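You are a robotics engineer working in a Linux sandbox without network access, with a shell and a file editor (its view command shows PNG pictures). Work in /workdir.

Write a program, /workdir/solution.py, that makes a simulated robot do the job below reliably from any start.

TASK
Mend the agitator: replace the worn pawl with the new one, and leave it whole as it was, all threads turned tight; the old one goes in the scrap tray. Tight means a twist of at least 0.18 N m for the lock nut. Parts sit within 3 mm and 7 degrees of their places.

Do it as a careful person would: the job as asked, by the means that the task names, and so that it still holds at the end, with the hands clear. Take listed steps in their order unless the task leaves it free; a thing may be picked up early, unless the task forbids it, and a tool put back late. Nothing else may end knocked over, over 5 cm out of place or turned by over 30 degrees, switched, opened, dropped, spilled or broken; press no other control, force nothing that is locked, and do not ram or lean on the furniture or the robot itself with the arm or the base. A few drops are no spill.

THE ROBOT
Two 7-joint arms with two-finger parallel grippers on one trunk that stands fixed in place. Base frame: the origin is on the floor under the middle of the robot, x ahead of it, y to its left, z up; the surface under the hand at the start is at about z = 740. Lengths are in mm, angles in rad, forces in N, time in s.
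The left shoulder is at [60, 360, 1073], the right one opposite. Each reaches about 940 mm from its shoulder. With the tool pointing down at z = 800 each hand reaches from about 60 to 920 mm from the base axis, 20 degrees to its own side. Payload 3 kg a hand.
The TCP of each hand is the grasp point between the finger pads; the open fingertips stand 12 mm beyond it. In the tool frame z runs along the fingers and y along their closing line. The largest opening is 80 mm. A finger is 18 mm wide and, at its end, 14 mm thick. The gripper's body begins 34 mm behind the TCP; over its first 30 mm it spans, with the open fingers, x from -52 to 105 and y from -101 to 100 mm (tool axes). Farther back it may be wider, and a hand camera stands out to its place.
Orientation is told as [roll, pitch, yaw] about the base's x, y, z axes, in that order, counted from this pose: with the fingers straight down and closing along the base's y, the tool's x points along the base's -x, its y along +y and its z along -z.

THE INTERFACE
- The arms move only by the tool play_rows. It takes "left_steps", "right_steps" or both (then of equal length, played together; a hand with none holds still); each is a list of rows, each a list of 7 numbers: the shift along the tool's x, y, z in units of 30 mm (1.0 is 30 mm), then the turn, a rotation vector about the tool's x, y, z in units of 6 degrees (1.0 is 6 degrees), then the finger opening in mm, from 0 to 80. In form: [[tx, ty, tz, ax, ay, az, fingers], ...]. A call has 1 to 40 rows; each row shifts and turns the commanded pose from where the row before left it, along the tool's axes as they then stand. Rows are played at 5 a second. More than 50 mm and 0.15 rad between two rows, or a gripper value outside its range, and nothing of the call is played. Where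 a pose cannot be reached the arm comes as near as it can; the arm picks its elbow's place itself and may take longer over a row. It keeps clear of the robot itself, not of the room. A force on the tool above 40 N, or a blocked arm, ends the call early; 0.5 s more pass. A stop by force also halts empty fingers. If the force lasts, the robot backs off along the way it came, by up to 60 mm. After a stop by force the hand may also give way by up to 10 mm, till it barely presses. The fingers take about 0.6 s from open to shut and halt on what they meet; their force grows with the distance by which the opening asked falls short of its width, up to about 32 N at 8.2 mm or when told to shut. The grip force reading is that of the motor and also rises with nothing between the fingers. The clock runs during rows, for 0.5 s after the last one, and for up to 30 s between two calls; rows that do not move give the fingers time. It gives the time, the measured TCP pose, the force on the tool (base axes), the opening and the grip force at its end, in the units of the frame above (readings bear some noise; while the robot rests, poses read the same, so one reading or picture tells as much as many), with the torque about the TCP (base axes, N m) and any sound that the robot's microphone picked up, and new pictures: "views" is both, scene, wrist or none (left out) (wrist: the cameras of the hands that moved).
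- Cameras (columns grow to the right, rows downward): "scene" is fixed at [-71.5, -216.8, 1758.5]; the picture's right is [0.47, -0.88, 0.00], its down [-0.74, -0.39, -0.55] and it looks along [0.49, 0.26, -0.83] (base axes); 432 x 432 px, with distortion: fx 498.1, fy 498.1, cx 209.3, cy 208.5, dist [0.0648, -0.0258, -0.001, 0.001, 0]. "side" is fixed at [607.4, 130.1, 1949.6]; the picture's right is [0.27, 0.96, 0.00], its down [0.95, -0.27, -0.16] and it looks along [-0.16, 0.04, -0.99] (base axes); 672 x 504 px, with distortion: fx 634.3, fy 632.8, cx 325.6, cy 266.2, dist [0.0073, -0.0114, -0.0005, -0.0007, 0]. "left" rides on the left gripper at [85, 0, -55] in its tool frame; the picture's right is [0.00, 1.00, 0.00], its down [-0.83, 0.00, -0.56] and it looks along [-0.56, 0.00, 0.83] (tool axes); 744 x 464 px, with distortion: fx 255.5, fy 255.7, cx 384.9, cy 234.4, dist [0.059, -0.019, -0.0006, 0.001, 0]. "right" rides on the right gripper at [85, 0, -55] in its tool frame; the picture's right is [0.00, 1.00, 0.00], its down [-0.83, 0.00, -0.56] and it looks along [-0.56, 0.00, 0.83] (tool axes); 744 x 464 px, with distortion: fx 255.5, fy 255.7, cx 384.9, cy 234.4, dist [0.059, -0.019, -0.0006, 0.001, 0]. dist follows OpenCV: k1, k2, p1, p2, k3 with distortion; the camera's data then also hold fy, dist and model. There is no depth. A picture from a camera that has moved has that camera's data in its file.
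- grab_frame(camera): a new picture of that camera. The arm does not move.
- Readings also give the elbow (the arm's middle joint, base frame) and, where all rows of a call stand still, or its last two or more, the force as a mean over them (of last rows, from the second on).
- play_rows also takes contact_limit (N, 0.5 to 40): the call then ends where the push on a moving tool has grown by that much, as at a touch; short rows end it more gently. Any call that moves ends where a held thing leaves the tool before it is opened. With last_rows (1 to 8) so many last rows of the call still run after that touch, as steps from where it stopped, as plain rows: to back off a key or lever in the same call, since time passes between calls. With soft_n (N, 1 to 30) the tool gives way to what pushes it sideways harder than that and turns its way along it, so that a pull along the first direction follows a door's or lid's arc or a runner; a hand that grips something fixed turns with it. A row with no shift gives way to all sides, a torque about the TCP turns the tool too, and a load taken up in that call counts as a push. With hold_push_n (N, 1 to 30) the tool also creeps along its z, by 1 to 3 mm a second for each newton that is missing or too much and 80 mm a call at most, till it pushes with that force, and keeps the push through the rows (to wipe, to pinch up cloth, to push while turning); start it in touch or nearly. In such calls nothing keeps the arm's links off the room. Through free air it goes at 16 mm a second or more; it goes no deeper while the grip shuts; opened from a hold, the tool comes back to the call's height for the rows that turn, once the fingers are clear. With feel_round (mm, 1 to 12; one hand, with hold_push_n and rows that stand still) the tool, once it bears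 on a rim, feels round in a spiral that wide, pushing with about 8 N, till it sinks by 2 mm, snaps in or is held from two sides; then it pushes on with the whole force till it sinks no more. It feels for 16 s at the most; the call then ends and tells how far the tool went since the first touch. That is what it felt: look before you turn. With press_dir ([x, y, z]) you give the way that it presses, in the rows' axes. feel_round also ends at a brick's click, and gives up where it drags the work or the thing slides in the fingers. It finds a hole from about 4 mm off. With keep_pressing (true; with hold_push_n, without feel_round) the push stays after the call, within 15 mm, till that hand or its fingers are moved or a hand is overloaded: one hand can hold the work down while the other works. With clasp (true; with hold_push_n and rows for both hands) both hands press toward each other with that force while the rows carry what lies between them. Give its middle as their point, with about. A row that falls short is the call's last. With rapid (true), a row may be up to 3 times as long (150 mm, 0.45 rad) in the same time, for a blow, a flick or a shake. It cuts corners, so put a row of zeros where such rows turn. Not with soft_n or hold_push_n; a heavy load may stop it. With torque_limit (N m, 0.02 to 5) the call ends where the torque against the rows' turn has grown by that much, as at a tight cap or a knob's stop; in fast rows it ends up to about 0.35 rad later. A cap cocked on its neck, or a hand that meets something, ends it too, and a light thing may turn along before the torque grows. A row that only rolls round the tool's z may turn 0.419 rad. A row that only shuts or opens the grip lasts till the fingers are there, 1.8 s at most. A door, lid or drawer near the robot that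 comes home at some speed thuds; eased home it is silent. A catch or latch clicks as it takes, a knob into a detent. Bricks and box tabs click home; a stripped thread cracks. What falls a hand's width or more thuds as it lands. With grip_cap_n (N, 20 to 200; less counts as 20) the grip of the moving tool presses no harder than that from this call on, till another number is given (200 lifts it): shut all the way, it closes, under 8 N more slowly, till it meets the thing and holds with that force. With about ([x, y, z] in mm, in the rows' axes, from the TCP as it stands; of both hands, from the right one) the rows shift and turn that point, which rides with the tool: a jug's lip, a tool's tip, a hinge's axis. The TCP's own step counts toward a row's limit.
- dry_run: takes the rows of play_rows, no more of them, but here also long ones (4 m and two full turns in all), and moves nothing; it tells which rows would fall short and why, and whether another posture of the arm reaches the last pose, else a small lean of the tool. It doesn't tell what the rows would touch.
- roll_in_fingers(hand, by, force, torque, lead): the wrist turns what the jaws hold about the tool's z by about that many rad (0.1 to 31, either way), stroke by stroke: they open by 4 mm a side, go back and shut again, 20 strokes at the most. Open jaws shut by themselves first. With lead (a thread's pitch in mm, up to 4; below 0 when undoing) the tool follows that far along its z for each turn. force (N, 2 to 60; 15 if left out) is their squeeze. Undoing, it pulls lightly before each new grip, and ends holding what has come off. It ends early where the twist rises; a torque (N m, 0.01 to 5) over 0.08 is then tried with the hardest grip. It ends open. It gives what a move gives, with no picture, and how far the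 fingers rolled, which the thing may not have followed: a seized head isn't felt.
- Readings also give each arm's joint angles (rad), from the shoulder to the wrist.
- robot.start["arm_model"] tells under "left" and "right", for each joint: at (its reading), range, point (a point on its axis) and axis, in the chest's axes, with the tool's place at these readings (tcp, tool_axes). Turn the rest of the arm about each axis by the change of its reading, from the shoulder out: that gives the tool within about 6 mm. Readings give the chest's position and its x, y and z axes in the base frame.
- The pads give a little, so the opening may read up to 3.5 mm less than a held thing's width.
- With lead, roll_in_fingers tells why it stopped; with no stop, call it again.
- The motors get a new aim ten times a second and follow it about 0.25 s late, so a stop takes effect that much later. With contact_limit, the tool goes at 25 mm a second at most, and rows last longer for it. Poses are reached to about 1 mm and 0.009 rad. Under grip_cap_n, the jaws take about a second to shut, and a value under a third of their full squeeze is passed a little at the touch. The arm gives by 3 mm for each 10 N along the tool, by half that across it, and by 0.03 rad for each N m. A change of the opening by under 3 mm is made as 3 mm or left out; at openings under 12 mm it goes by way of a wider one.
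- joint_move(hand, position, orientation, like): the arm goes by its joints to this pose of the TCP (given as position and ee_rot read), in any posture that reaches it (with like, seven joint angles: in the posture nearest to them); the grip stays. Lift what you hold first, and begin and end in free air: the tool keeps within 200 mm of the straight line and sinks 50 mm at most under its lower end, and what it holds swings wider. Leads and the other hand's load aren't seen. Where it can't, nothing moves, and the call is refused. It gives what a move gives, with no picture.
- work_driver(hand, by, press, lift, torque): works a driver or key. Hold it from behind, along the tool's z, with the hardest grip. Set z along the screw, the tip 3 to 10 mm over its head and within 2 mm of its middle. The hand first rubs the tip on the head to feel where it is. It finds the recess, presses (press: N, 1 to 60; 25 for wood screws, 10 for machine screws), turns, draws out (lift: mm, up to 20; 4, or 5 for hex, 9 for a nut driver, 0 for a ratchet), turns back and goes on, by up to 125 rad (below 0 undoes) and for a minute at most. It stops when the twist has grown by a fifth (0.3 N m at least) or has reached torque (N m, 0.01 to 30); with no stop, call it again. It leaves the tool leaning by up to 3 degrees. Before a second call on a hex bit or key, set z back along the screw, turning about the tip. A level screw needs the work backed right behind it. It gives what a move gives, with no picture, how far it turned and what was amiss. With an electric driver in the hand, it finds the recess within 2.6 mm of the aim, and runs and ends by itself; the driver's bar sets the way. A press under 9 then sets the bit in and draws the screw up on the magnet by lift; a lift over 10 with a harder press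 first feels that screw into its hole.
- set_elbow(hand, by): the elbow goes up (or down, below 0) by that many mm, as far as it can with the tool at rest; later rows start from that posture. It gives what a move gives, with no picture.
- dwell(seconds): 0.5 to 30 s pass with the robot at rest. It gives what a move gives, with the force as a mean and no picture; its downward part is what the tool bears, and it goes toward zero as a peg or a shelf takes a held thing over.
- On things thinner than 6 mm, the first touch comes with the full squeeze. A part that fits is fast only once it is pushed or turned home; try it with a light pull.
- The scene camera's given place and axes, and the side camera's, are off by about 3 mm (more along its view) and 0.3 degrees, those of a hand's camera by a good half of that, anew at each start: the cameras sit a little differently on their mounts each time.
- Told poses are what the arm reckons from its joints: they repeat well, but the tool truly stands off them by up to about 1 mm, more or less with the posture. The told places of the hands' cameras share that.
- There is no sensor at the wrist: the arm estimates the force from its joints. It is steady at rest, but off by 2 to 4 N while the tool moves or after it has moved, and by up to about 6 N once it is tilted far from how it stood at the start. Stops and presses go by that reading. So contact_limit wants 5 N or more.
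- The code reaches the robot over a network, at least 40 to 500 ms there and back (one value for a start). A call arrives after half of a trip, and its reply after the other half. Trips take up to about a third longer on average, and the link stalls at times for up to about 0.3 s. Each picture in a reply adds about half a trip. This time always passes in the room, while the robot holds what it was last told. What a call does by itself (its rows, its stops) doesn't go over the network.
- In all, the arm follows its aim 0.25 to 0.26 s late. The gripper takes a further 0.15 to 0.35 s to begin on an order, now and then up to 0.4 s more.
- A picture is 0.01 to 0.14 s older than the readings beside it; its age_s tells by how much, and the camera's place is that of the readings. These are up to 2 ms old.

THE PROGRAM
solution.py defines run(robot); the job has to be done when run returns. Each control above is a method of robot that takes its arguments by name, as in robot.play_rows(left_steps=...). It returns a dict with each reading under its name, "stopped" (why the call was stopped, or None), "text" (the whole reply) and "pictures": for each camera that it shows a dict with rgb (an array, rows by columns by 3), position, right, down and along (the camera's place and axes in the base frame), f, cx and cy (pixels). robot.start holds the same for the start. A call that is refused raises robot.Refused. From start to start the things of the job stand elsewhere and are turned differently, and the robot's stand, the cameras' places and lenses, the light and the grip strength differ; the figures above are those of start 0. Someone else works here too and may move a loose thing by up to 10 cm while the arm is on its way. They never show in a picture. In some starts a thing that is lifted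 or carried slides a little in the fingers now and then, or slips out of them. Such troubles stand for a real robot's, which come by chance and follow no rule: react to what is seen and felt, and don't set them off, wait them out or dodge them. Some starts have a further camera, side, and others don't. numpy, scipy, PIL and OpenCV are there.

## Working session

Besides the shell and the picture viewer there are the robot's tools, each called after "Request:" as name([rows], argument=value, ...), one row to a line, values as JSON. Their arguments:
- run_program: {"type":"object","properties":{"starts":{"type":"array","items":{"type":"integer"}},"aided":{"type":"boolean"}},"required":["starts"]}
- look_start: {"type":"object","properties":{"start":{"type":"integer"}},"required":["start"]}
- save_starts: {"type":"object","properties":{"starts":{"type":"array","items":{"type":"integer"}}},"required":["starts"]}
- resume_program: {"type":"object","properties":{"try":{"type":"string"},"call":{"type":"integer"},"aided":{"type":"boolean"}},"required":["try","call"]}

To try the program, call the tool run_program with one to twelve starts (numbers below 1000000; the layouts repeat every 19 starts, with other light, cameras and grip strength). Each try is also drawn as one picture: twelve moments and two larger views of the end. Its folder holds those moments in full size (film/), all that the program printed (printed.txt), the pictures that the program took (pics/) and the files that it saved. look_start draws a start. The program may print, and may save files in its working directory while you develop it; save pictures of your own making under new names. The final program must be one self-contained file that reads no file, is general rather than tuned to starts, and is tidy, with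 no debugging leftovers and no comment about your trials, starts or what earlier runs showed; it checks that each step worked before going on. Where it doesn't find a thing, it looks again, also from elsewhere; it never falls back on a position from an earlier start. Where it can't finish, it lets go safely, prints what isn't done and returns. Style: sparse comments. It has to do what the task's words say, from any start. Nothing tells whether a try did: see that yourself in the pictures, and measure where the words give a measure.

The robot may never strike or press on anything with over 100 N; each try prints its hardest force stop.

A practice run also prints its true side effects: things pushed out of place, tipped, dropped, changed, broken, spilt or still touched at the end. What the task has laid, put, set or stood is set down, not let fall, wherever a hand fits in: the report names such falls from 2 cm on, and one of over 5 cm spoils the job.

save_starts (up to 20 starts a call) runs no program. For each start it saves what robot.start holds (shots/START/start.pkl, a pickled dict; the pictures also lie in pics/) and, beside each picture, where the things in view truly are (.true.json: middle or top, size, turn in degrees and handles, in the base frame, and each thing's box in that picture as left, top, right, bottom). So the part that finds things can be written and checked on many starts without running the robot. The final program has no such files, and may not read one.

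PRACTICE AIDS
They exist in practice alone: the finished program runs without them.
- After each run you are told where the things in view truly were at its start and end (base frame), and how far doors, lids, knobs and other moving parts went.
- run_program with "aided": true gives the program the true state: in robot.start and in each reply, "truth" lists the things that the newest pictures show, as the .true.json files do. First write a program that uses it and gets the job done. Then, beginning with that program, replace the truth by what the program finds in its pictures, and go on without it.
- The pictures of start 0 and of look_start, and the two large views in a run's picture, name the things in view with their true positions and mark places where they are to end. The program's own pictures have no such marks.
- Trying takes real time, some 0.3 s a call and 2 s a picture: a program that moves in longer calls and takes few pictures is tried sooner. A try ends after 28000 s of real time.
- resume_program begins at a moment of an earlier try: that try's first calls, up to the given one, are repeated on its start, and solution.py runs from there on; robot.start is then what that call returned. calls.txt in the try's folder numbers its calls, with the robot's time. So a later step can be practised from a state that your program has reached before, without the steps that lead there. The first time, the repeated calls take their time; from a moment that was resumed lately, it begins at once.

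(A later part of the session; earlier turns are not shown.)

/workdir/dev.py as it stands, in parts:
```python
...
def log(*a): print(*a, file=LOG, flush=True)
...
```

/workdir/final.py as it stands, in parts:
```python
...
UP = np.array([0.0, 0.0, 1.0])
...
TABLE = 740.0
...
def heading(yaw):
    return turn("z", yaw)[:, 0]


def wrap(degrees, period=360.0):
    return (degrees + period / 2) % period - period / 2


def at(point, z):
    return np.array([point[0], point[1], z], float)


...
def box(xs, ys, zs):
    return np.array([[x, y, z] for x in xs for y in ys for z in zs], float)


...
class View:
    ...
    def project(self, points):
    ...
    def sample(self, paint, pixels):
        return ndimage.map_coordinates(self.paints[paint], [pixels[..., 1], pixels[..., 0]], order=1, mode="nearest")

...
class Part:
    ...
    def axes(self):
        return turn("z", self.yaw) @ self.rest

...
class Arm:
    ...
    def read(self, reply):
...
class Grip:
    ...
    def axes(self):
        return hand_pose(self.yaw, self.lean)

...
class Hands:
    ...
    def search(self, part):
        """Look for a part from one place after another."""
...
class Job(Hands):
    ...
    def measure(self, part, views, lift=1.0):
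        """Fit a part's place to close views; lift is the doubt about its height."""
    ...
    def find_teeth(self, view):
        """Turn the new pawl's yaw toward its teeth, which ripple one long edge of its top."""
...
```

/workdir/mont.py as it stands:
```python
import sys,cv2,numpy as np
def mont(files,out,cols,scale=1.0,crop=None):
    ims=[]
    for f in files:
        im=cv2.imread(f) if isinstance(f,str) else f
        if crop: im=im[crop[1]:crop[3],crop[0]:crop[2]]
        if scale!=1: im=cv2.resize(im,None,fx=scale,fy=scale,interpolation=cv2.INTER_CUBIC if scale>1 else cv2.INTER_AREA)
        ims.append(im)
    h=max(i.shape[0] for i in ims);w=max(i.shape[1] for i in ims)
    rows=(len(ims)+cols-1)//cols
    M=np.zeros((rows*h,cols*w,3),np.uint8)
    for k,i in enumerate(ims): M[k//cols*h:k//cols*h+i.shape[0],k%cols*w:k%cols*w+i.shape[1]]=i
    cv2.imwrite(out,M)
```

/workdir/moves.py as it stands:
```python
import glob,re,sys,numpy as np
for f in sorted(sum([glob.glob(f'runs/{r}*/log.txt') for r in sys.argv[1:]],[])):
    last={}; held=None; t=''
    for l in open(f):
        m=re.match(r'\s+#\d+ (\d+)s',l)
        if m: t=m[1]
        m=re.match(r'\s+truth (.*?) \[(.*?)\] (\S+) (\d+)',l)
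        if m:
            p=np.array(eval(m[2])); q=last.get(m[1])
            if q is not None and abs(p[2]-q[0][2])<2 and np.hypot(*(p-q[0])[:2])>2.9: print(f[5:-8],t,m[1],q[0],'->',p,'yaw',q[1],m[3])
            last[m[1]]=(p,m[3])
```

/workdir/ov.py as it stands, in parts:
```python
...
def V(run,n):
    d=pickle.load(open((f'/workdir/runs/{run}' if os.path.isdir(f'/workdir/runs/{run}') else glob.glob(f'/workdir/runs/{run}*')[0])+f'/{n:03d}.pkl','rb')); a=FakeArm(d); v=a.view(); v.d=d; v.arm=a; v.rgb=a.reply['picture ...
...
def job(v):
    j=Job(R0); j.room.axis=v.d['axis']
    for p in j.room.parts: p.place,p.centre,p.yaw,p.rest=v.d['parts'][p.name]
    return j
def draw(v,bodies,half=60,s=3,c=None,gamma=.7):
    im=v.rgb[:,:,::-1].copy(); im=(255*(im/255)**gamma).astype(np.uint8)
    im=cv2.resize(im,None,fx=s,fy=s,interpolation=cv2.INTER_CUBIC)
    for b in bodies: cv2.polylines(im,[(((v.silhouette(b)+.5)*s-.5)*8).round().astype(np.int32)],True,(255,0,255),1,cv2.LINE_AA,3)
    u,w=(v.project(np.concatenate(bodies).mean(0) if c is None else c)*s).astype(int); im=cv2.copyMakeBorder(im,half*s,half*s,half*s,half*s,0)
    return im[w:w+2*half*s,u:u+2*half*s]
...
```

```bash
cd /workdir && python moves.py 020 014 015 017 | cut -c1-150; for a in "2 118" "2 131" "3 139" "3 148" "3 182"; do set -- $a; echo "== $1"; grep "^  #" runs/019_start$1/log.txt | grep -B1 -A5 "#$2 DRY" | grep -v views | sed 's/F\[[^]]*\]//; s/  */ /g' | cut -c1-100; done; echo; grep "^  #" runs/019_start7/log.txt | grep "l43" | tail -4 | cut -c1-130
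```

```text
020_start11 508 new pawl [ 461. -107.  748.] -> [551.  15. 748.] yaw -176.0 179.0
020_start15 280 softener cap [528. 364. 770.] -> [506. 366. 770.] yaw -73.0 -90.0
020_start17 296 softener cap [441. 363. 769.] -> [309. 395. 769.] yaw -146.0 175.0
020_start2 328 softener cap [701. 559. 770.] -> [702. 571. 770.] yaw -36.0 -37.0
020_start21 51 softener cap [333. 930.  29.] -> [316. 975.  29.] yaw -70.0 110.0
020_start3 283 softener cap [456. 424. 769.] -> [381. 468. 769.] yaw -176.0 -27.0
020_start6 462 new pawl [580. 107. 748.] -> [553. 106. 748.] yaw -48.0 -39.0
== 2
 #117 371s r play [687.8 28.3 792.5] y60 l0 w31.2 q[ 0.4 1. 0.3 1.3 -0.3 0.9 -0.4] 
 #118 DRY right hand would fall short: row 8 (row 8: joint 7 at its end (1 is at the shoulder); shor
 #119 372s r play [687.8 28.2 813.3] y60 l-0 w35.2 q[ 0.4 0.9 0.3 1.3 -0.3 0.9 -0.4] 
 #120 375s r play [ 688.2 27.1 1100.7] y60 l-0 w35.2 q[ 0.4 0.7 0.3 1. -0.2 1.5 -0.4] 
 #121 379s r join [ 445.8 151.2 1100. ] y-120 l0 w35.2 q[ 0.9 0.3 0. 1.6 -0. 1.2 -3.3] 
 #122 381s r play [445.9 150.6 890.2] y-120 l-0 w35.2 q[ 0.9 0.5 0. 1.9 -0. 0.8 -3.2] 
== 2
 #130 390s r play [460.2 171.6 754.8] y-118 l-0 w11.4 q[ 0.9 0.8 0. 1.7 -0. 0.6 -3.3] 
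 #131 DRY right hand would fall short: row 2, 3, 4, 5, 6, 7 (row 2: joint 7 at its end (1 is at the 
 #132 394s r play [ 460.2 170.6 1100.5] y-118 l0 w11.4 q[ 0.9 0.3 0. 1.5 -0. 1.3 -3.3] 
 #133 398s r join [ 540. -91.1 1100.2] y90 l0 w11.4 q[ 0.7 -0. -0.2 2. -0. 1.1 -1.1] 
 #134 400s r play [538.5 -90.6 800.2] y90 l0 w11.4 q[ 0.6 0.5 -0.1 2.2 0.1 0.5 -1.1] 
 #136 405s r play [540.5 -90.2 755. ] y90 l0 w11.4 q[ 0.6 0.6 -0.1 2.2 0.1 0.4 -1.1] {'contact_limit
== 3
 #138 403s r play [575.1 0.3 757.8] y112 l-20 w21.3 q[ 0. 0.8 0.6 1.9 -0.1 0.5 -1.4] 
 #139 DRY right hand would fall short: row 10, 11 (row 10: joint 2, 7 at its end (1 is at the should
 #140 404s r play [574.6 -0.8 778.1] y112 l-20 w21.3 q[-0. 0.8 0.6 1.9 -0.1 0.5 -1.4] 
 #141 408s r play [ 575. 0.1 1099.6] y112 l-20 w21.3 q[-0.2 0.3 0.9 1.8 0.1 1.1 -1.4] 
 #142 411s r join [ 689.8 -120.5 1100.1] y-150 l-20 w21.3 q[ 0.4 0.8 0. 0.8 -0.1 1.9 -3.3] 
 #143 414s r play [ 690.2 -120. 802.9] y-149 l-20 w21.3 q[ 0.4 0.9 0. 1.3 -0.1 1.3 -3.3] 
== 3
 #147 421s r play [ 690.6 -120.5 788.3] y-149 l-20 w45.2 q[ 0.3 1. 0.1 1.3 -0.1 1.3 -3.3] 
 #148 DRY right hand would fall short: row 3, 4, 5, 6, 7 (row 3: joint 7 at its end (1 is at the sho
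 #149 424s r play [ 690.2 -119.8 1100. ] y-149 l-20 w38.4 q[ 0.3 0.8 0.1 0.8 -0.1 1.9 -3.3] 
 #150 429s r join [ 671.8 -131.2 1099.6] y31 l-35 w38.4 q[ 0.4 0.1 0. 2.1 0.3 0.4 -0.4] 
 #151 431s r play [ 671.5 -131.3 897.5] y31 l-35 w38.4 q[ 0.1 0.5 0.4 2.2 0.6 -0.1 -0.8] 
 #153 433s r play [ 689.3 -120.5 790.7] y31 l-35 w38.4 q[ 0.1 0.8 0.4 2. 0.5 -0.3 -0.8] 
== 3
 #181 479s l play [597.7 660. 761.9] y165 l43 w20.3 q[-0.7 0.7 0.1 2. 1.7 0.5 0.7] 
 #182 DRY left hand would fall short: row 4, 5, 6, 7, 8, 9, 10 (row 4: joint 7 at its end (1 is at t
 #183 483s l play [ 596.3 660.5 1099.2] y165 l43 w20.2 q[-0.6 0. -0. 2.1 0.9 0.7 1.6] 
 #184 486s l join [ 559.7 160.9 1099.9] y90 l43 w20.2 q[ 0.1 -0.1 0.1 2.2 0.9 1.1 1.3] 
 #185 487s l play [559.3 162.9 994.8] y90 l43 w20.2 q[0.1 0. 0.1 2.3 1. 0.9 1.1] 
 #187 489s l play [560. 162.4 984.4] y90 l43 w20.2 q[0.1 0.1 0.1 2.3 1. 0.9 1.1] 

  #87 325s l play [538.  571.6 761.4] y135 l43 w21.1 F[ 2.4 -1.8  0. ] q[-0.5  0.6 -0.   2.2  1.4  0.8  0.5] {'contact_limit': 6} 
  #88 326s l play [538.  571.5 761.4] y135 l43 w45.1 F[ 2.4 -1.7 -0.1] q[-0.5  0.6 -0.   2.2  1.4  0.8  0.5]  
  #89 327s l play [537.1 571.  791.4] y135 l43 w45.1 F[ 2.8 -0.5 -2.6] q[-0.5  0.5 -0.   2.2  1.4  0.8  0.6]  
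  #90 330s l play [ 537.1  571.7 1100.2] y135 l43 w45.1 F[ 1.6 -1.3 -1.8] q[-0.5 -0.1 -0.1  2.3  0.8  1.1  1.3]  
```

```bash
cd /workdir && cat > t.py <<'E'
from ov import *
ims=[]
for run,n in [('019_start13',19),('019_start13',18)]:
    v=V(run,n); A=at(v.d['axis'],TABLE)
    B=[A+[r*heading(y)+z*UP+d for d in (0,[.6,0,0],[0,.6,0])] for y in (45,135,225,315) for r,z in ((110,30),(90,55),(70,80),(52,100))]
    ims.append(draw(v,B+[A+box((-112,112),(-112,112),(7,))],half=160,s=2,gamma=1,c=A+[0,0,100]))
v=V('019_start16',21); A=at(v.d['axis'],TABLE)
B=[A+[r*heading(y)+z*UP+d for d in (0,[1,0,0],[0,0,1])] for y in (225,315) for r,z in ((110,30),(90,55),(70,80),(52,100))]
ims.append(draw(v,B+[A+box((-112,112),(-112,112),(7,))],half=80,s=4,gamma=1,c=A+[0,0,40]))
mont(ims,'v/a.png',3,.75)
import re
along=np.linspace(-9.5,9.5,39); wave=np.hanning(43)[2:-2]*np.exp(2j*np.pi*along/4.4)
for f in sorted(glob.glob('runs/01[789]*/log.txt')):
    L=open(f).read().split('\n')
    for i,l in enumerate(L):
        if l.startswith('* find_teeth'):
            ns=eval(re.search(r'pics (\[.*?\])',L[i-1])[1]); vs=[V(f[5:-7],n) for n in ns]; j=job(vs[1]); j.measure(j.new,vs); j.find_teeth(vs[0]); p=j.new; o=f[5:-8]
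            for side in (1,-1):
                px=vs[0].project(p.centre+box(side*np.array([4.4,5,5.6]),along,(8.5,))@p.axes.T)
                for pa in ('orange','light'):
                    ln=vs[0].sample(pa,px).reshape(3,-1); z=((ln-ln.mean(1,keepdims=True))@wave).sum(); o+=f'  {abs(z):5.1f}@{np.degrees(np.angle(z)):4.0f}'
            print(o, round(wrap(p.yaw-vs[0].d['truth']['new pawl'][1])))
E
python t.py
```

```text
017_start4    4.0@ 109    4.9@  84    0.2@ 167    0.2@-154 -1
018_start16    0.4@ 129    6.4@  88    0.2@  -7    0.1@ -17 -1
018_start5    6.8@  58    5.8@  33    0.0@  95    0.0@ 102 1
018_start6    1.2@  41    5.6@  33    0.1@   1    0.1@ 132 0
019_start0    8.1@  47    1.3@  25    0.1@ -29    0.1@  35 0
019_start13    1.5@  60    2.0@  56    0.1@ -19    0.2@ 143 0
019_start14    1.2@ 120    6.3@  72    0.1@ 120    0.1@ 168 -1
019_start16    0.4@ 120    6.8@  87    0.1@ -29    0.1@ -86 -1
019_start18    5.6@  36    8.8@  30    0.3@-103    0.3@-100 1
019_start2    6.0@ 115    5.3@  94    0.2@ -85    0.2@ 172 -1
019_start3   10.0@  77    3.4@  62    0.0@   0    0.2@-169 0
019_start7   10.3@  70    3.0@  63    0.0@ -10    0.1@  61 0
019_start9    5.1@  86    4.3@  62    0.2@ -65    0.2@  -1 0
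```

View /workdir/v/a.png

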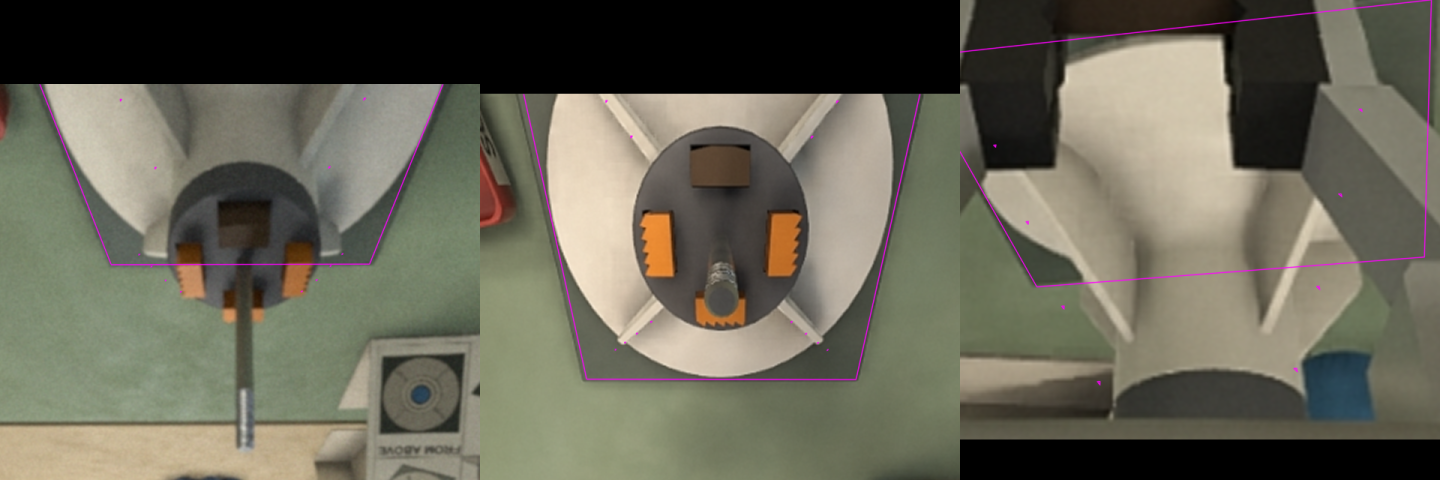

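```bash
cd /workdir && cat src/a_head.py src/b_view.py src/c_part.py
```

```text
"""Replace the worn pawl of a washing machine agitator.

Cap, lock nut, auger and retainer are taken off and parked, the pawls are swapped and
the stack is built up again. Lengths are in mm and angles in degrees, in the base frame.
"""
import copy
from dataclasses import dataclass

import cv2
import numpy as np
from scipy import ndimage
from scipy.spatial.transform import Rotation

UP = np.array([0.0, 0.0, 1.0])
TOOL_DOWN = np.diag([-1.0, 1.0, -1.0])
CAMERA = np.array([85.0, 0.0, -55.0])
# The outline of an open finger's pad as the hand's camera sees it, in the tool frame.
PAD = np.array([[9.1, 48.6, 9.1], [9.1, 38.5, 9.0], [-0.5, 41.5, 13.5], [-0.3, 41.5, 11.9], [-3.3, 40.0, 12.0],
                [-7.3, 40.0, 10.2], [-7.6, 40.0, 5.9], [-8.0, 41.5, 3.9], [-11.2, 41.5, 2.8], [-9.3, 40.4, -5.2],
                [-9.6, 48.7, -5.2], [7.1, 48.5, -5.2], [9.1, 49.0, -5.7], [9.1, 49.5, 7.4]])

TABLE = 740.0
TRAY_FLOOR = TABLE + 4
SHAFT_TOP = TABLE + 213
TALLEST = TABLE + 270
HIGH = TABLE + 360
PAWL_CIRCLE = 26.0


class Failed(Exception):
    """A step could not be done."""


class Dropped(Failed):
    """A held part has left the fingers."""

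    def __init__(self, arm, part):
        super().__init__(f"the {part.name} slipped out of the fingers")
        self.arm, self.part = arm, part


def turn(axis, degrees):
    return Rotation.from_euler(axis, degrees, degrees=True).as_matrix()


def hand_pose(yaw=0.0, lean=0.0):
    """Tool axes; a positive lean lifts the camera's side, a negative one lowers it."""
    return turn("z", yaw) @ turn("y", lean) @ TOOL_DOWN


def yaw_of(axes):
    return float(np.degrees(np.arctan2(-axes[0, 1], axes[1, 1])))


def lean_of(axes):
    return float(np.degrees(np.arctan2(axes[2, 0], -axes[2, 2])))


def heading(yaw):
    return turn("z", yaw)[:, 0]


def wrap(degrees, period=360.0):
    return (degrees + period / 2) % period - period / 2


def at(point, z):
    return np.array([point[0], point[1], z], float)


def norm(vector):
    return float(np.linalg.norm(vector))


def apart(a, b):
    """Distance as seen from above."""
    return norm(np.subtract(a[:2], b[:2]))


def angle_between(a, b):
    return float(np.degrees(Rotation.from_matrix(a.T @ b).magnitude()))


def rings(*profile, count=32):
    """Points of a round body, from pairs of radius and height."""
    angles = np.linspace(0, 2 * np.pi, count, endpoint=False)
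    return np.concatenate([np.c_[r * np.cos(angles), r * np.sin(angles), np.full(count, z)] for r, z in profile])


def box(xs, ys, zs):
    return np.array([[x, y, z] for x in xs for y in ys for z in zs], float)


def hand_points(opening):
    """Points on the fingers, palm, camera and wrist, in the tool frame."""
    half, across = opening / 2, np.linspace(-101, 101, 9)
    return np.concatenate([
        box((-9, 9), (-half - 14, -half, half, half + 14), (12, -5)), box((-10, 10), (-half - 28, half + 28), (-20,)),
        box((-19, 19), across, (-34,)), box((-30, 30), across, (-64, -100)), box((-52,), (-18, 18), (-44, -80)),
        box((78, 93), (-20, 20), (-49,)), box((50, 110), (-20, 20), (-72,)),
        rings((52, -105), (52, -160), (55, -230), count=8)])


class View:
    """A picture with its camera. Colours are taken relative to the table top."""

    def __init__(self, picture, origin=None, table_colour=None):
        self.origin = np.array(picture["position"] if origin is None else origin, float)
        self.axes = np.array([picture["right"], picture["down"], picture["along"]], float)
        self.focal = np.array([picture["f"], picture.get("fy", picture["f"])], float)
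        self.middle = np.array([picture["cx"], picture["cy"]], float)
        self.distortion = np.array(picture.get("dist", np.zeros(5)), float)
        rgb = cv2.GaussianBlur(picture["rgb"].astype(np.float32), (0, 0), 0.8) + 2
        self.hidden = np.zeros(rgb.shape[:2], np.uint8)
        self.table_colour = self.usual_colour(rgb) if table_colour is None else table_colour
        rgb /= self.table_colour
        total = rgb.sum(axis=2)
        red, blue = (rgb[..., 0] - rgb[..., 1]) / total, (rgb[..., 2] - rgb[..., 1]) / total
        tint = cv2.GaussianBlur(red, (0, 0), 1.0), cv2.GaussianBlur(blue, (0, 0), 1.0)
        self.table = (np.abs(tint[0]) < 0.03) & (np.abs(tint[1]) < 0.03) & (tint[0] + tint[1] < 0.035)
        level = np.median(total[self.table] if self.table.any() else total)
        shade, warmth = np.log(level / total), 3 * (rgb[..., 0] - rgb[..., 2]) / level
        grey = np.minimum((tint[0] + tint[1]) / 0.08, 2.0 - np.abs(tint[0] - tint[1]) / 0.05).clip(0, 1)
        self.paints = {
            "blue": np.minimum((blue - red) / 0.27, blue / 0.15).clip(0, 1.2),
            "orange": np.minimum(warmth / 0.7, (0.06 - blue - 0.3 * red) / 0.04).clip(0, 1.2),
            "red": (np.minimum(red, red + blue) / 0.35).clip(0, 1.2),
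            "brown": np.minimum((red - blue) / 0.13, np.minimum((0.27 - red) / 0.07, (0.4 - warmth) / 0.1)).clip(0, 1),
            "black": grey * (0.6 + 3 * shade).clip(0, 1),
            "white": grey * (1.4 - 3 * shade).clip(0, 1),
            "dark": shade,
            "light": -shade,
        }

    def usual_colour(self, rgb):
        grid = np.stack(np.meshgrid(np.arange(300.0, 850, 10), np.arange(-400.0, 600, 10), TABLE), -1)
        pixels = self.project(grid.reshape(-1, 3))
        column, row = pixels[self.shows(pixels)].round().astype(int).T
        colours = rgb[row, column]
        return np.median(colours / colours.sum(axis=1, keepdims=True), axis=0)

    def project(self, points):
        local = (np.asarray(points, float) - self.origin) @ self.axes.T
        depth = np.maximum(local[..., 2], 1.0)
        x, y = local[..., 0] / depth, local[..., 1] / depth
        k1, k2, p1, p2, k3 = self.distortion
        r = np.minimum(x * x + y * y, 3.5)
        gain = 1 + r * (k1 + r * (k2 + r * k3))
        cross = 2 * np.clip(x * y, -2, 2)
        bent = [x * gain + p1 * cross + p2 * (r + 2 * np.minimum(x * x, r)),
                y * gain + p2 * cross + p1 * (r + 2 * np.minimum(y * y, r))]
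        return np.stack(bent, axis=-1) * self.focal + self.middle

    def on_level(self, pixel, z):
        """Where the ray through a pixel meets a level plane; None if it never does."""
        flat = ((np.asarray(pixel, float) - self.middle) / self.focal).reshape(1, 1, 2)
        ray = np.r_[cv2.undistortPoints(flat, np.eye(3), self.distortion).ravel(), 1.0] @ self.axes
        if ray[2] > -0.05 or self.origin[2] <= z:
            return None
        return self.origin + ray * (z - self.origin[2]) / ray[2]

    def shows(self, pixels, border=2):
        height, width = self.hidden.shape
        column, row = np.moveaxis(pixels, -1, 0)
        inside = (column >= border) & (column < width - 1 - border) & (row >= border) & (row < height - 1 - border)
        return inside & (self.hidden[np.where(inside, row, 0).astype(int), np.where(inside, column, 0).astype(int)] == 0)

    def silhouette(self, points):
        return cv2.convexHull(self.project(points).clip(-3000, 3000).astype(np.float32))

    def hide(self, points):
        cv2.fillConvexPoly(self.hidden, self.silhouette(points).round().astype(np.int32), 1)

    def sample(self, paint, pixels):
        return ndimage.map_coordinates(self.paints[paint], [pixels[..., 1], pixels[..., 0]], order=1, mode="nearest")

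    def blobs(self, paint):
        """Convex outlines of the solid patches of a paint."""
        mask = ((self.paints[paint] > 0.45) & (self.hidden == 0)).astype(np.uint8)
        if paint in ("black", "white", "brown"):
            mask = cv2.morphologyEx(mask, cv2.MORPH_OPEN, np.ones((3, 3), np.uint8))
        hulls = []
        for contour in cv2.findContours(mask, cv2.RETR_LIST, cv2.CHAIN_APPROX_SIMPLE)[0]:
            area = -cv2.contourArea(contour, oriented=True)
            corners = (contour + [[-0.5, -0.5], [0.5, -0.5], [0.5, 0.5], [-0.5, 0.5]]).astype(np.float32)
            hull = cv2.convexHull(corners.reshape(-1, 1, 2))
            if area > max(12, 0.5 * cv2.contourArea(hull)):
                hulls.append(hull)
        return hulls

    def table_around(self, outline):
        """The share of table top in the surroundings of an outline."""
        blend, normals = outline_samples(outline.reshape(-1, 2), True)
        pixels = blend @ outline.reshape(-1, 2) + 6 * normals
        column, row = pixels[self.shows(pixels)].astype(int).T
        return self.table[row, column].sum() / len(pixels)


def centroid(outline):
    moments = cv2.moments(outline)
    return np.array([moments["m10"], moments["m01"]]) / max(moments["m00"], 1e-9)


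def overlap(a, b):
    common = cv2.intersectConvexConvex(a, b)[0]
    return common / max(cv2.contourArea(a) + cv2.contourArea(b) - common, 1e-9)


def outline_samples(pixels, convex):
    """Weights that blend the pixels into samples along their outline, and outward normals."""
    ring = np.arange(len(pixels))
    if convex:
        ring = cv2.convexHull(pixels.astype(np.float32), returnPoints=False).ravel()
    if cv2.contourArea(pixels[ring].astype(np.float32), oriented=True) < 0:
        ring = ring[::-1]
    edges = pixels[np.roll(ring, -1)] - pixels[ring]
    lengths = np.linalg.norm(edges, axis=1) + 1e-9
    ends = np.cumsum(lengths)
    count = int(np.clip(ends[-1] / 1.5, 24, 160))
    along = (np.arange(count) + 0.5) * ends[-1] / count
    edge = np.searchsorted(ends, along)
    share = (ends[edge] - along) / lengths[edge]
    blend = np.zeros((count, len(pixels)))
    blend[np.arange(count), ring[edge]] = share
    blend[np.arange(count), np.roll(ring, -1)[edge]] += 1 - share
    return blend, edges[edge, ::-1] * [1, -1] / lengths[edge, None]


def fit_outline(views, model, doubt, reach=8.0, convex=True):
    """Fit a model's outline to the edges in the views.

    model maps small changes of pose to pairs of paint and points; doubt is the expected size of
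    each change. Gives the changes and the share of the visible outline that lies on an edge, in
    the view where that is least.
    """
    doubt = np.array(doubt, float)
    change = np.zeros(len(doubt))
    for span in (reach, 0.6 * reach, 2.5, 2.0):
        steps = np.arange(-span - 2, span + 2.1, 0.5)
        bodies = model(change)
        nudged = [model(change + step) for step in 0.01 * np.eye(len(doubt))]
        gaps, slopes, owners, visible = [], [], [], np.zeros(len(views))
        for number, view in enumerate(views):
            for i, (paint, points) in enumerate(bodies):
                blend, normals = outline_samples(view.project(points).clip(-3000, 3000), convex)
                pixels = view.project(blend @ points)
                profile = view.sample(paint, pixels[:, None] + steps[:, None] * normals[:, None])
                drop = profile[:, :-6] - profile[:, 6:]
                peak = 1 + (drop * (1 - 0.3 * (steps[3:-3] / span) ** 2))[:, 1:-1].argmax(axis=1)
                before, top, after = (drop[np.arange(len(peak)), peak + k] for k in (-1, 0, 1))
                gap = steps[3 + peak] + (0.25 * (after - before) / np.maximum(2 * top - before - after, 1e-6)).clip(-0.5, 0.5)
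                slope = np.stack([((view.project(blend @ other[i][1]) - pixels) * normals).sum(axis=1) / 0.01
                                  for other in nudged], axis=1)
                shown = view.shows(pixels + 3 * normals) & view.shows(pixels - 3 * normals)
                used = shown & (top > 0.15)
                visible[number] += shown.sum()
                gaps.append(gap[used])
                slopes.append(slope[used])
                owners += [number] * used.sum()
        gaps, slopes = np.concatenate(gaps), np.concatenate(slopes)
        step, rest = np.zeros(len(doubt)), gaps
        for scale in np.geomspace(span, 0.35 * span, 6):
            weighted = slopes.T * 0.2 / (1 + (rest / scale) ** 2) ** 2
            step = np.linalg.solve(weighted @ slopes + np.diag(doubt ** -2), weighted @ gaps - change / doubt ** 2)
            rest = gaps - slopes @ step
        change = change + step
    hits = np.bincount(np.array(owners, int), np.abs(rest) < 1.5, len(views))
    return change, float((hits / np.maximum(visible, 12)).min())


def best_shift(views, bodies, radius):
    """The level shift that lays the bodies' outlines best on edges, by trying them all."""
    steps = np.linspace(-radius, radius, 19)
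    shifts = box(steps, steps, (0,))
    score = -1e-3 * np.linalg.norm(shifts, axis=1) / radius
    for view in views:
        for paint, points in bodies:
            blend, normals = outline_samples(view.project(points).clip(-3000, 3000), True)
            pixels = view.project(shifts[:, None] + blend @ points)
            drop = view.sample(paint, pixels - 3 * normals) - view.sample(paint, pixels + 3 * normals)
            score += (drop.clip(-0.5, 0.5) * view.shows(pixels)).mean(axis=1)
    return shifts[score.argmax()]


class Part:
    """A loose thing: its shape about its middle and where it is.

    place is "seat", "table", "hand", "tray" or "lost"; doubt is how far off the centre may be.
    """

    def __init__(self, name, paint, points, seat=None, grip_width=None, place="seat"):
        self.name, self.paint, self.points, self.place = name, paint, points, place
        self.seat = None if seat is None else TABLE + seat
        self.grip_width = grip_width
        self.round_body = len(points) > 30
        self.centre, self.yaw, self.rest = None, 0.0, np.eye(3)
        self.doubt = np.inf
        self.facing_known = False

    @property
    def axes(self):
        return turn("z", self.yaw) @ self.rest

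    @property
    def half_height(self):
        return float(-(self.points @ self.rest.T)[:, 2].min())

    @property
    def top(self):
        return at(self.centre, self.body()[:, 2].max())

    @property
    def radius(self):
        return float(np.linalg.norm((self.points @ self.rest.T)[:, :2], axis=1).max())

    def body(self, shift=(0.0, 0.0, 0.0), twist=0.0):
        return self.centre + shift + self.points @ (turn("z", twist) @ self.axes).T

    def sightings(self, view, level=TABLE):
        """Poses in which the part would explain a patch of the picture: (match, centre, yaw, rest)."""
        found = []
        for outline in view.blobs(self.paint):
            if level == TABLE and view.table_around(outline) < 0.35:
                continue
            for rest in [np.eye(3)]:
                points = self.points @ rest.T
                height = level - points[:, 2].min()
                middle = view.on_level(centroid(outline), height)
                if middle is None:
                    continue
                if not 0.3 < cv2.contourArea(view.silhouette(middle + points)) / cv2.contourArea(outline) < 3:
                    continue
                trials = []
                for yaw in [self.yaw] if self.round_body and abs(rest[2, 2]) > 0.99 else range(0, 360, 10):
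                    turned = points @ turn("z", yaw).T
                    seen = view.on_level(centroid(view.silhouette(middle + turned)), height)
                    if seen is not None:
                        centre = 2 * middle - seen
                        trials.append((overlap(outline, view.silhouette(centre + turned)), centre, yaw, rest))
                found += sorted(trials, key=lambda trial: -trial[0])[:1]
        return sorted((trial for trial in found if trial[0] > 0.72), key=lambda trial: -trial[0])

    def track(self, view):
        """Take the part's place from a picture, where that knows better."""
        for _, centre, yaw, rest in self.sightings(view):
            body = centre + self.points @ (turn("z", yaw) @ rest).T
            distance = norm(centre - view.origin)
            if not view.shows(view.project(body), 6).all() or distance > 800:
                continue
            doubt = 0.02 * distance + 0.15 * self.radius
            moved = 0.0 if self.place == "lost" else apart(centre, self.centre)
            if moved > 160:
                continue
            if self.place == "lost" or doubt < self.doubt or moved > doubt + self.doubt:
                self.centre, self.yaw, self.rest, self.doubt = centre, yaw, rest, doubt
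                self.place, self.facing_known = "table", False
            return True
        return False


class Room:
    """The free table top and what stands in the hands' way."""

    CELL = 10.0
    CORNER = np.array([0.0, -900.0])
    AGITATOR = ((112, TABLE + 60), (75, TABLE + 100), (40, TABLE + 128), (20, SHAFT_TOP))

    def __init__(self, parts):
        self.parts = parts
        self.axis = None
        index = np.stack(np.meshgrid(np.arange(130), np.arange(200), indexing="ij"), axis=-1)
        self.cells = np.dstack([self.CORNER + self.CELL * index, np.full(index.shape[:2], TABLE)])
        self.bare = np.zeros(index.shape[:2], bool)
        self.explained = np.zeros_like(self.bare)
        self.from_edge = self.from_tall = None

    def distances(self, point):
        return np.linalg.norm(self.cells[..., :2] - point[:2], axis=-1)

    def standing(self, skip=()):
        return [part for part in self.parts if part.place in ("seat", "table") and part.centre is not None and part not in skip]

    def mark(self, view):
        """Note the bare table that a picture shows; what is never seen bare counts as tall."""
        pixels = view.project(self.cells)
        shown = view.shows(pixels)
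        column, row = pixels[shown].round().astype(int).T
        self.bare[shown] |= view.table[row, column]
        for centre, radius in [(self.axis, 150)] + [(part.centre, part.radius) for part in self.standing()]:
            self.explained |= self.distances(centre) < radius + 25
        clear = ndimage.binary_opening(self.bare | self.explained, iterations=2)
        clear = ndimage.binary_closing(clear, iterations=2)
        self.from_edge = self.CELL * ndimage.distance_transform_edt(clear)
        near_edge = np.percentile(np.nonzero(clear)[0], 1) + 3
        clear[:int(near_edge)] = True
        self.from_tall = self.CELL * (ndimage.distance_transform_edt(clear) - ndimage.distance_transform_edt(~clear))

    def lookup(self, grid, points):
        index = (points[..., :2] - self.CORNER) / self.CELL
        return ndimage.map_coordinates(grid, np.moveaxis(index, -1, 0), order=1, mode="nearest")

    def clearance(self, points, skip=(), agitator=True):
        """The least gap between the points and the things on the table."""
        columns = [(part.centre, part.radius, part.top[2]) for part in self.standing(skip)
                   if agitator or part.place != "seat"]
        columns += [(self.axis, radius, top) for radius, top in self.AGITATOR if agitator]
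        gaps = [np.maximum(self.lookup(self.from_tall, points), points[:, 2] - TALLEST)]
        gaps += [np.maximum(np.linalg.norm(points[:, :2] - centre[:2], axis=1) - radius, points[:, 2] - top)
                 for centre, radius, top in columns]
        return float(np.min(gaps))

    def free_spots(self, part, near):
        """Spots with room for the part, the roomy ones close to a point first."""
        edge = self.from_edge - part.radius
        gap = np.min([self.distances(self.axis) - 150] + [self.distances(other.centre) - other.radius
                                                           for other in self.standing([part])], axis=0) - part.radius
        cost = 0.35 * self.distances(near) - np.minimum(gap, 100) - np.minimum(edge, 100)
        cost[(edge < 35) | (gap < 30) | (self.distances(self.axis) > 520)] = np.inf
        cost, cells = cost[::3, ::3].ravel(), self.cells[::3, ::3].reshape(-1, 3)
        return [cells[i] for i in np.argsort(cost) if np.isfinite(cost[i])]
```

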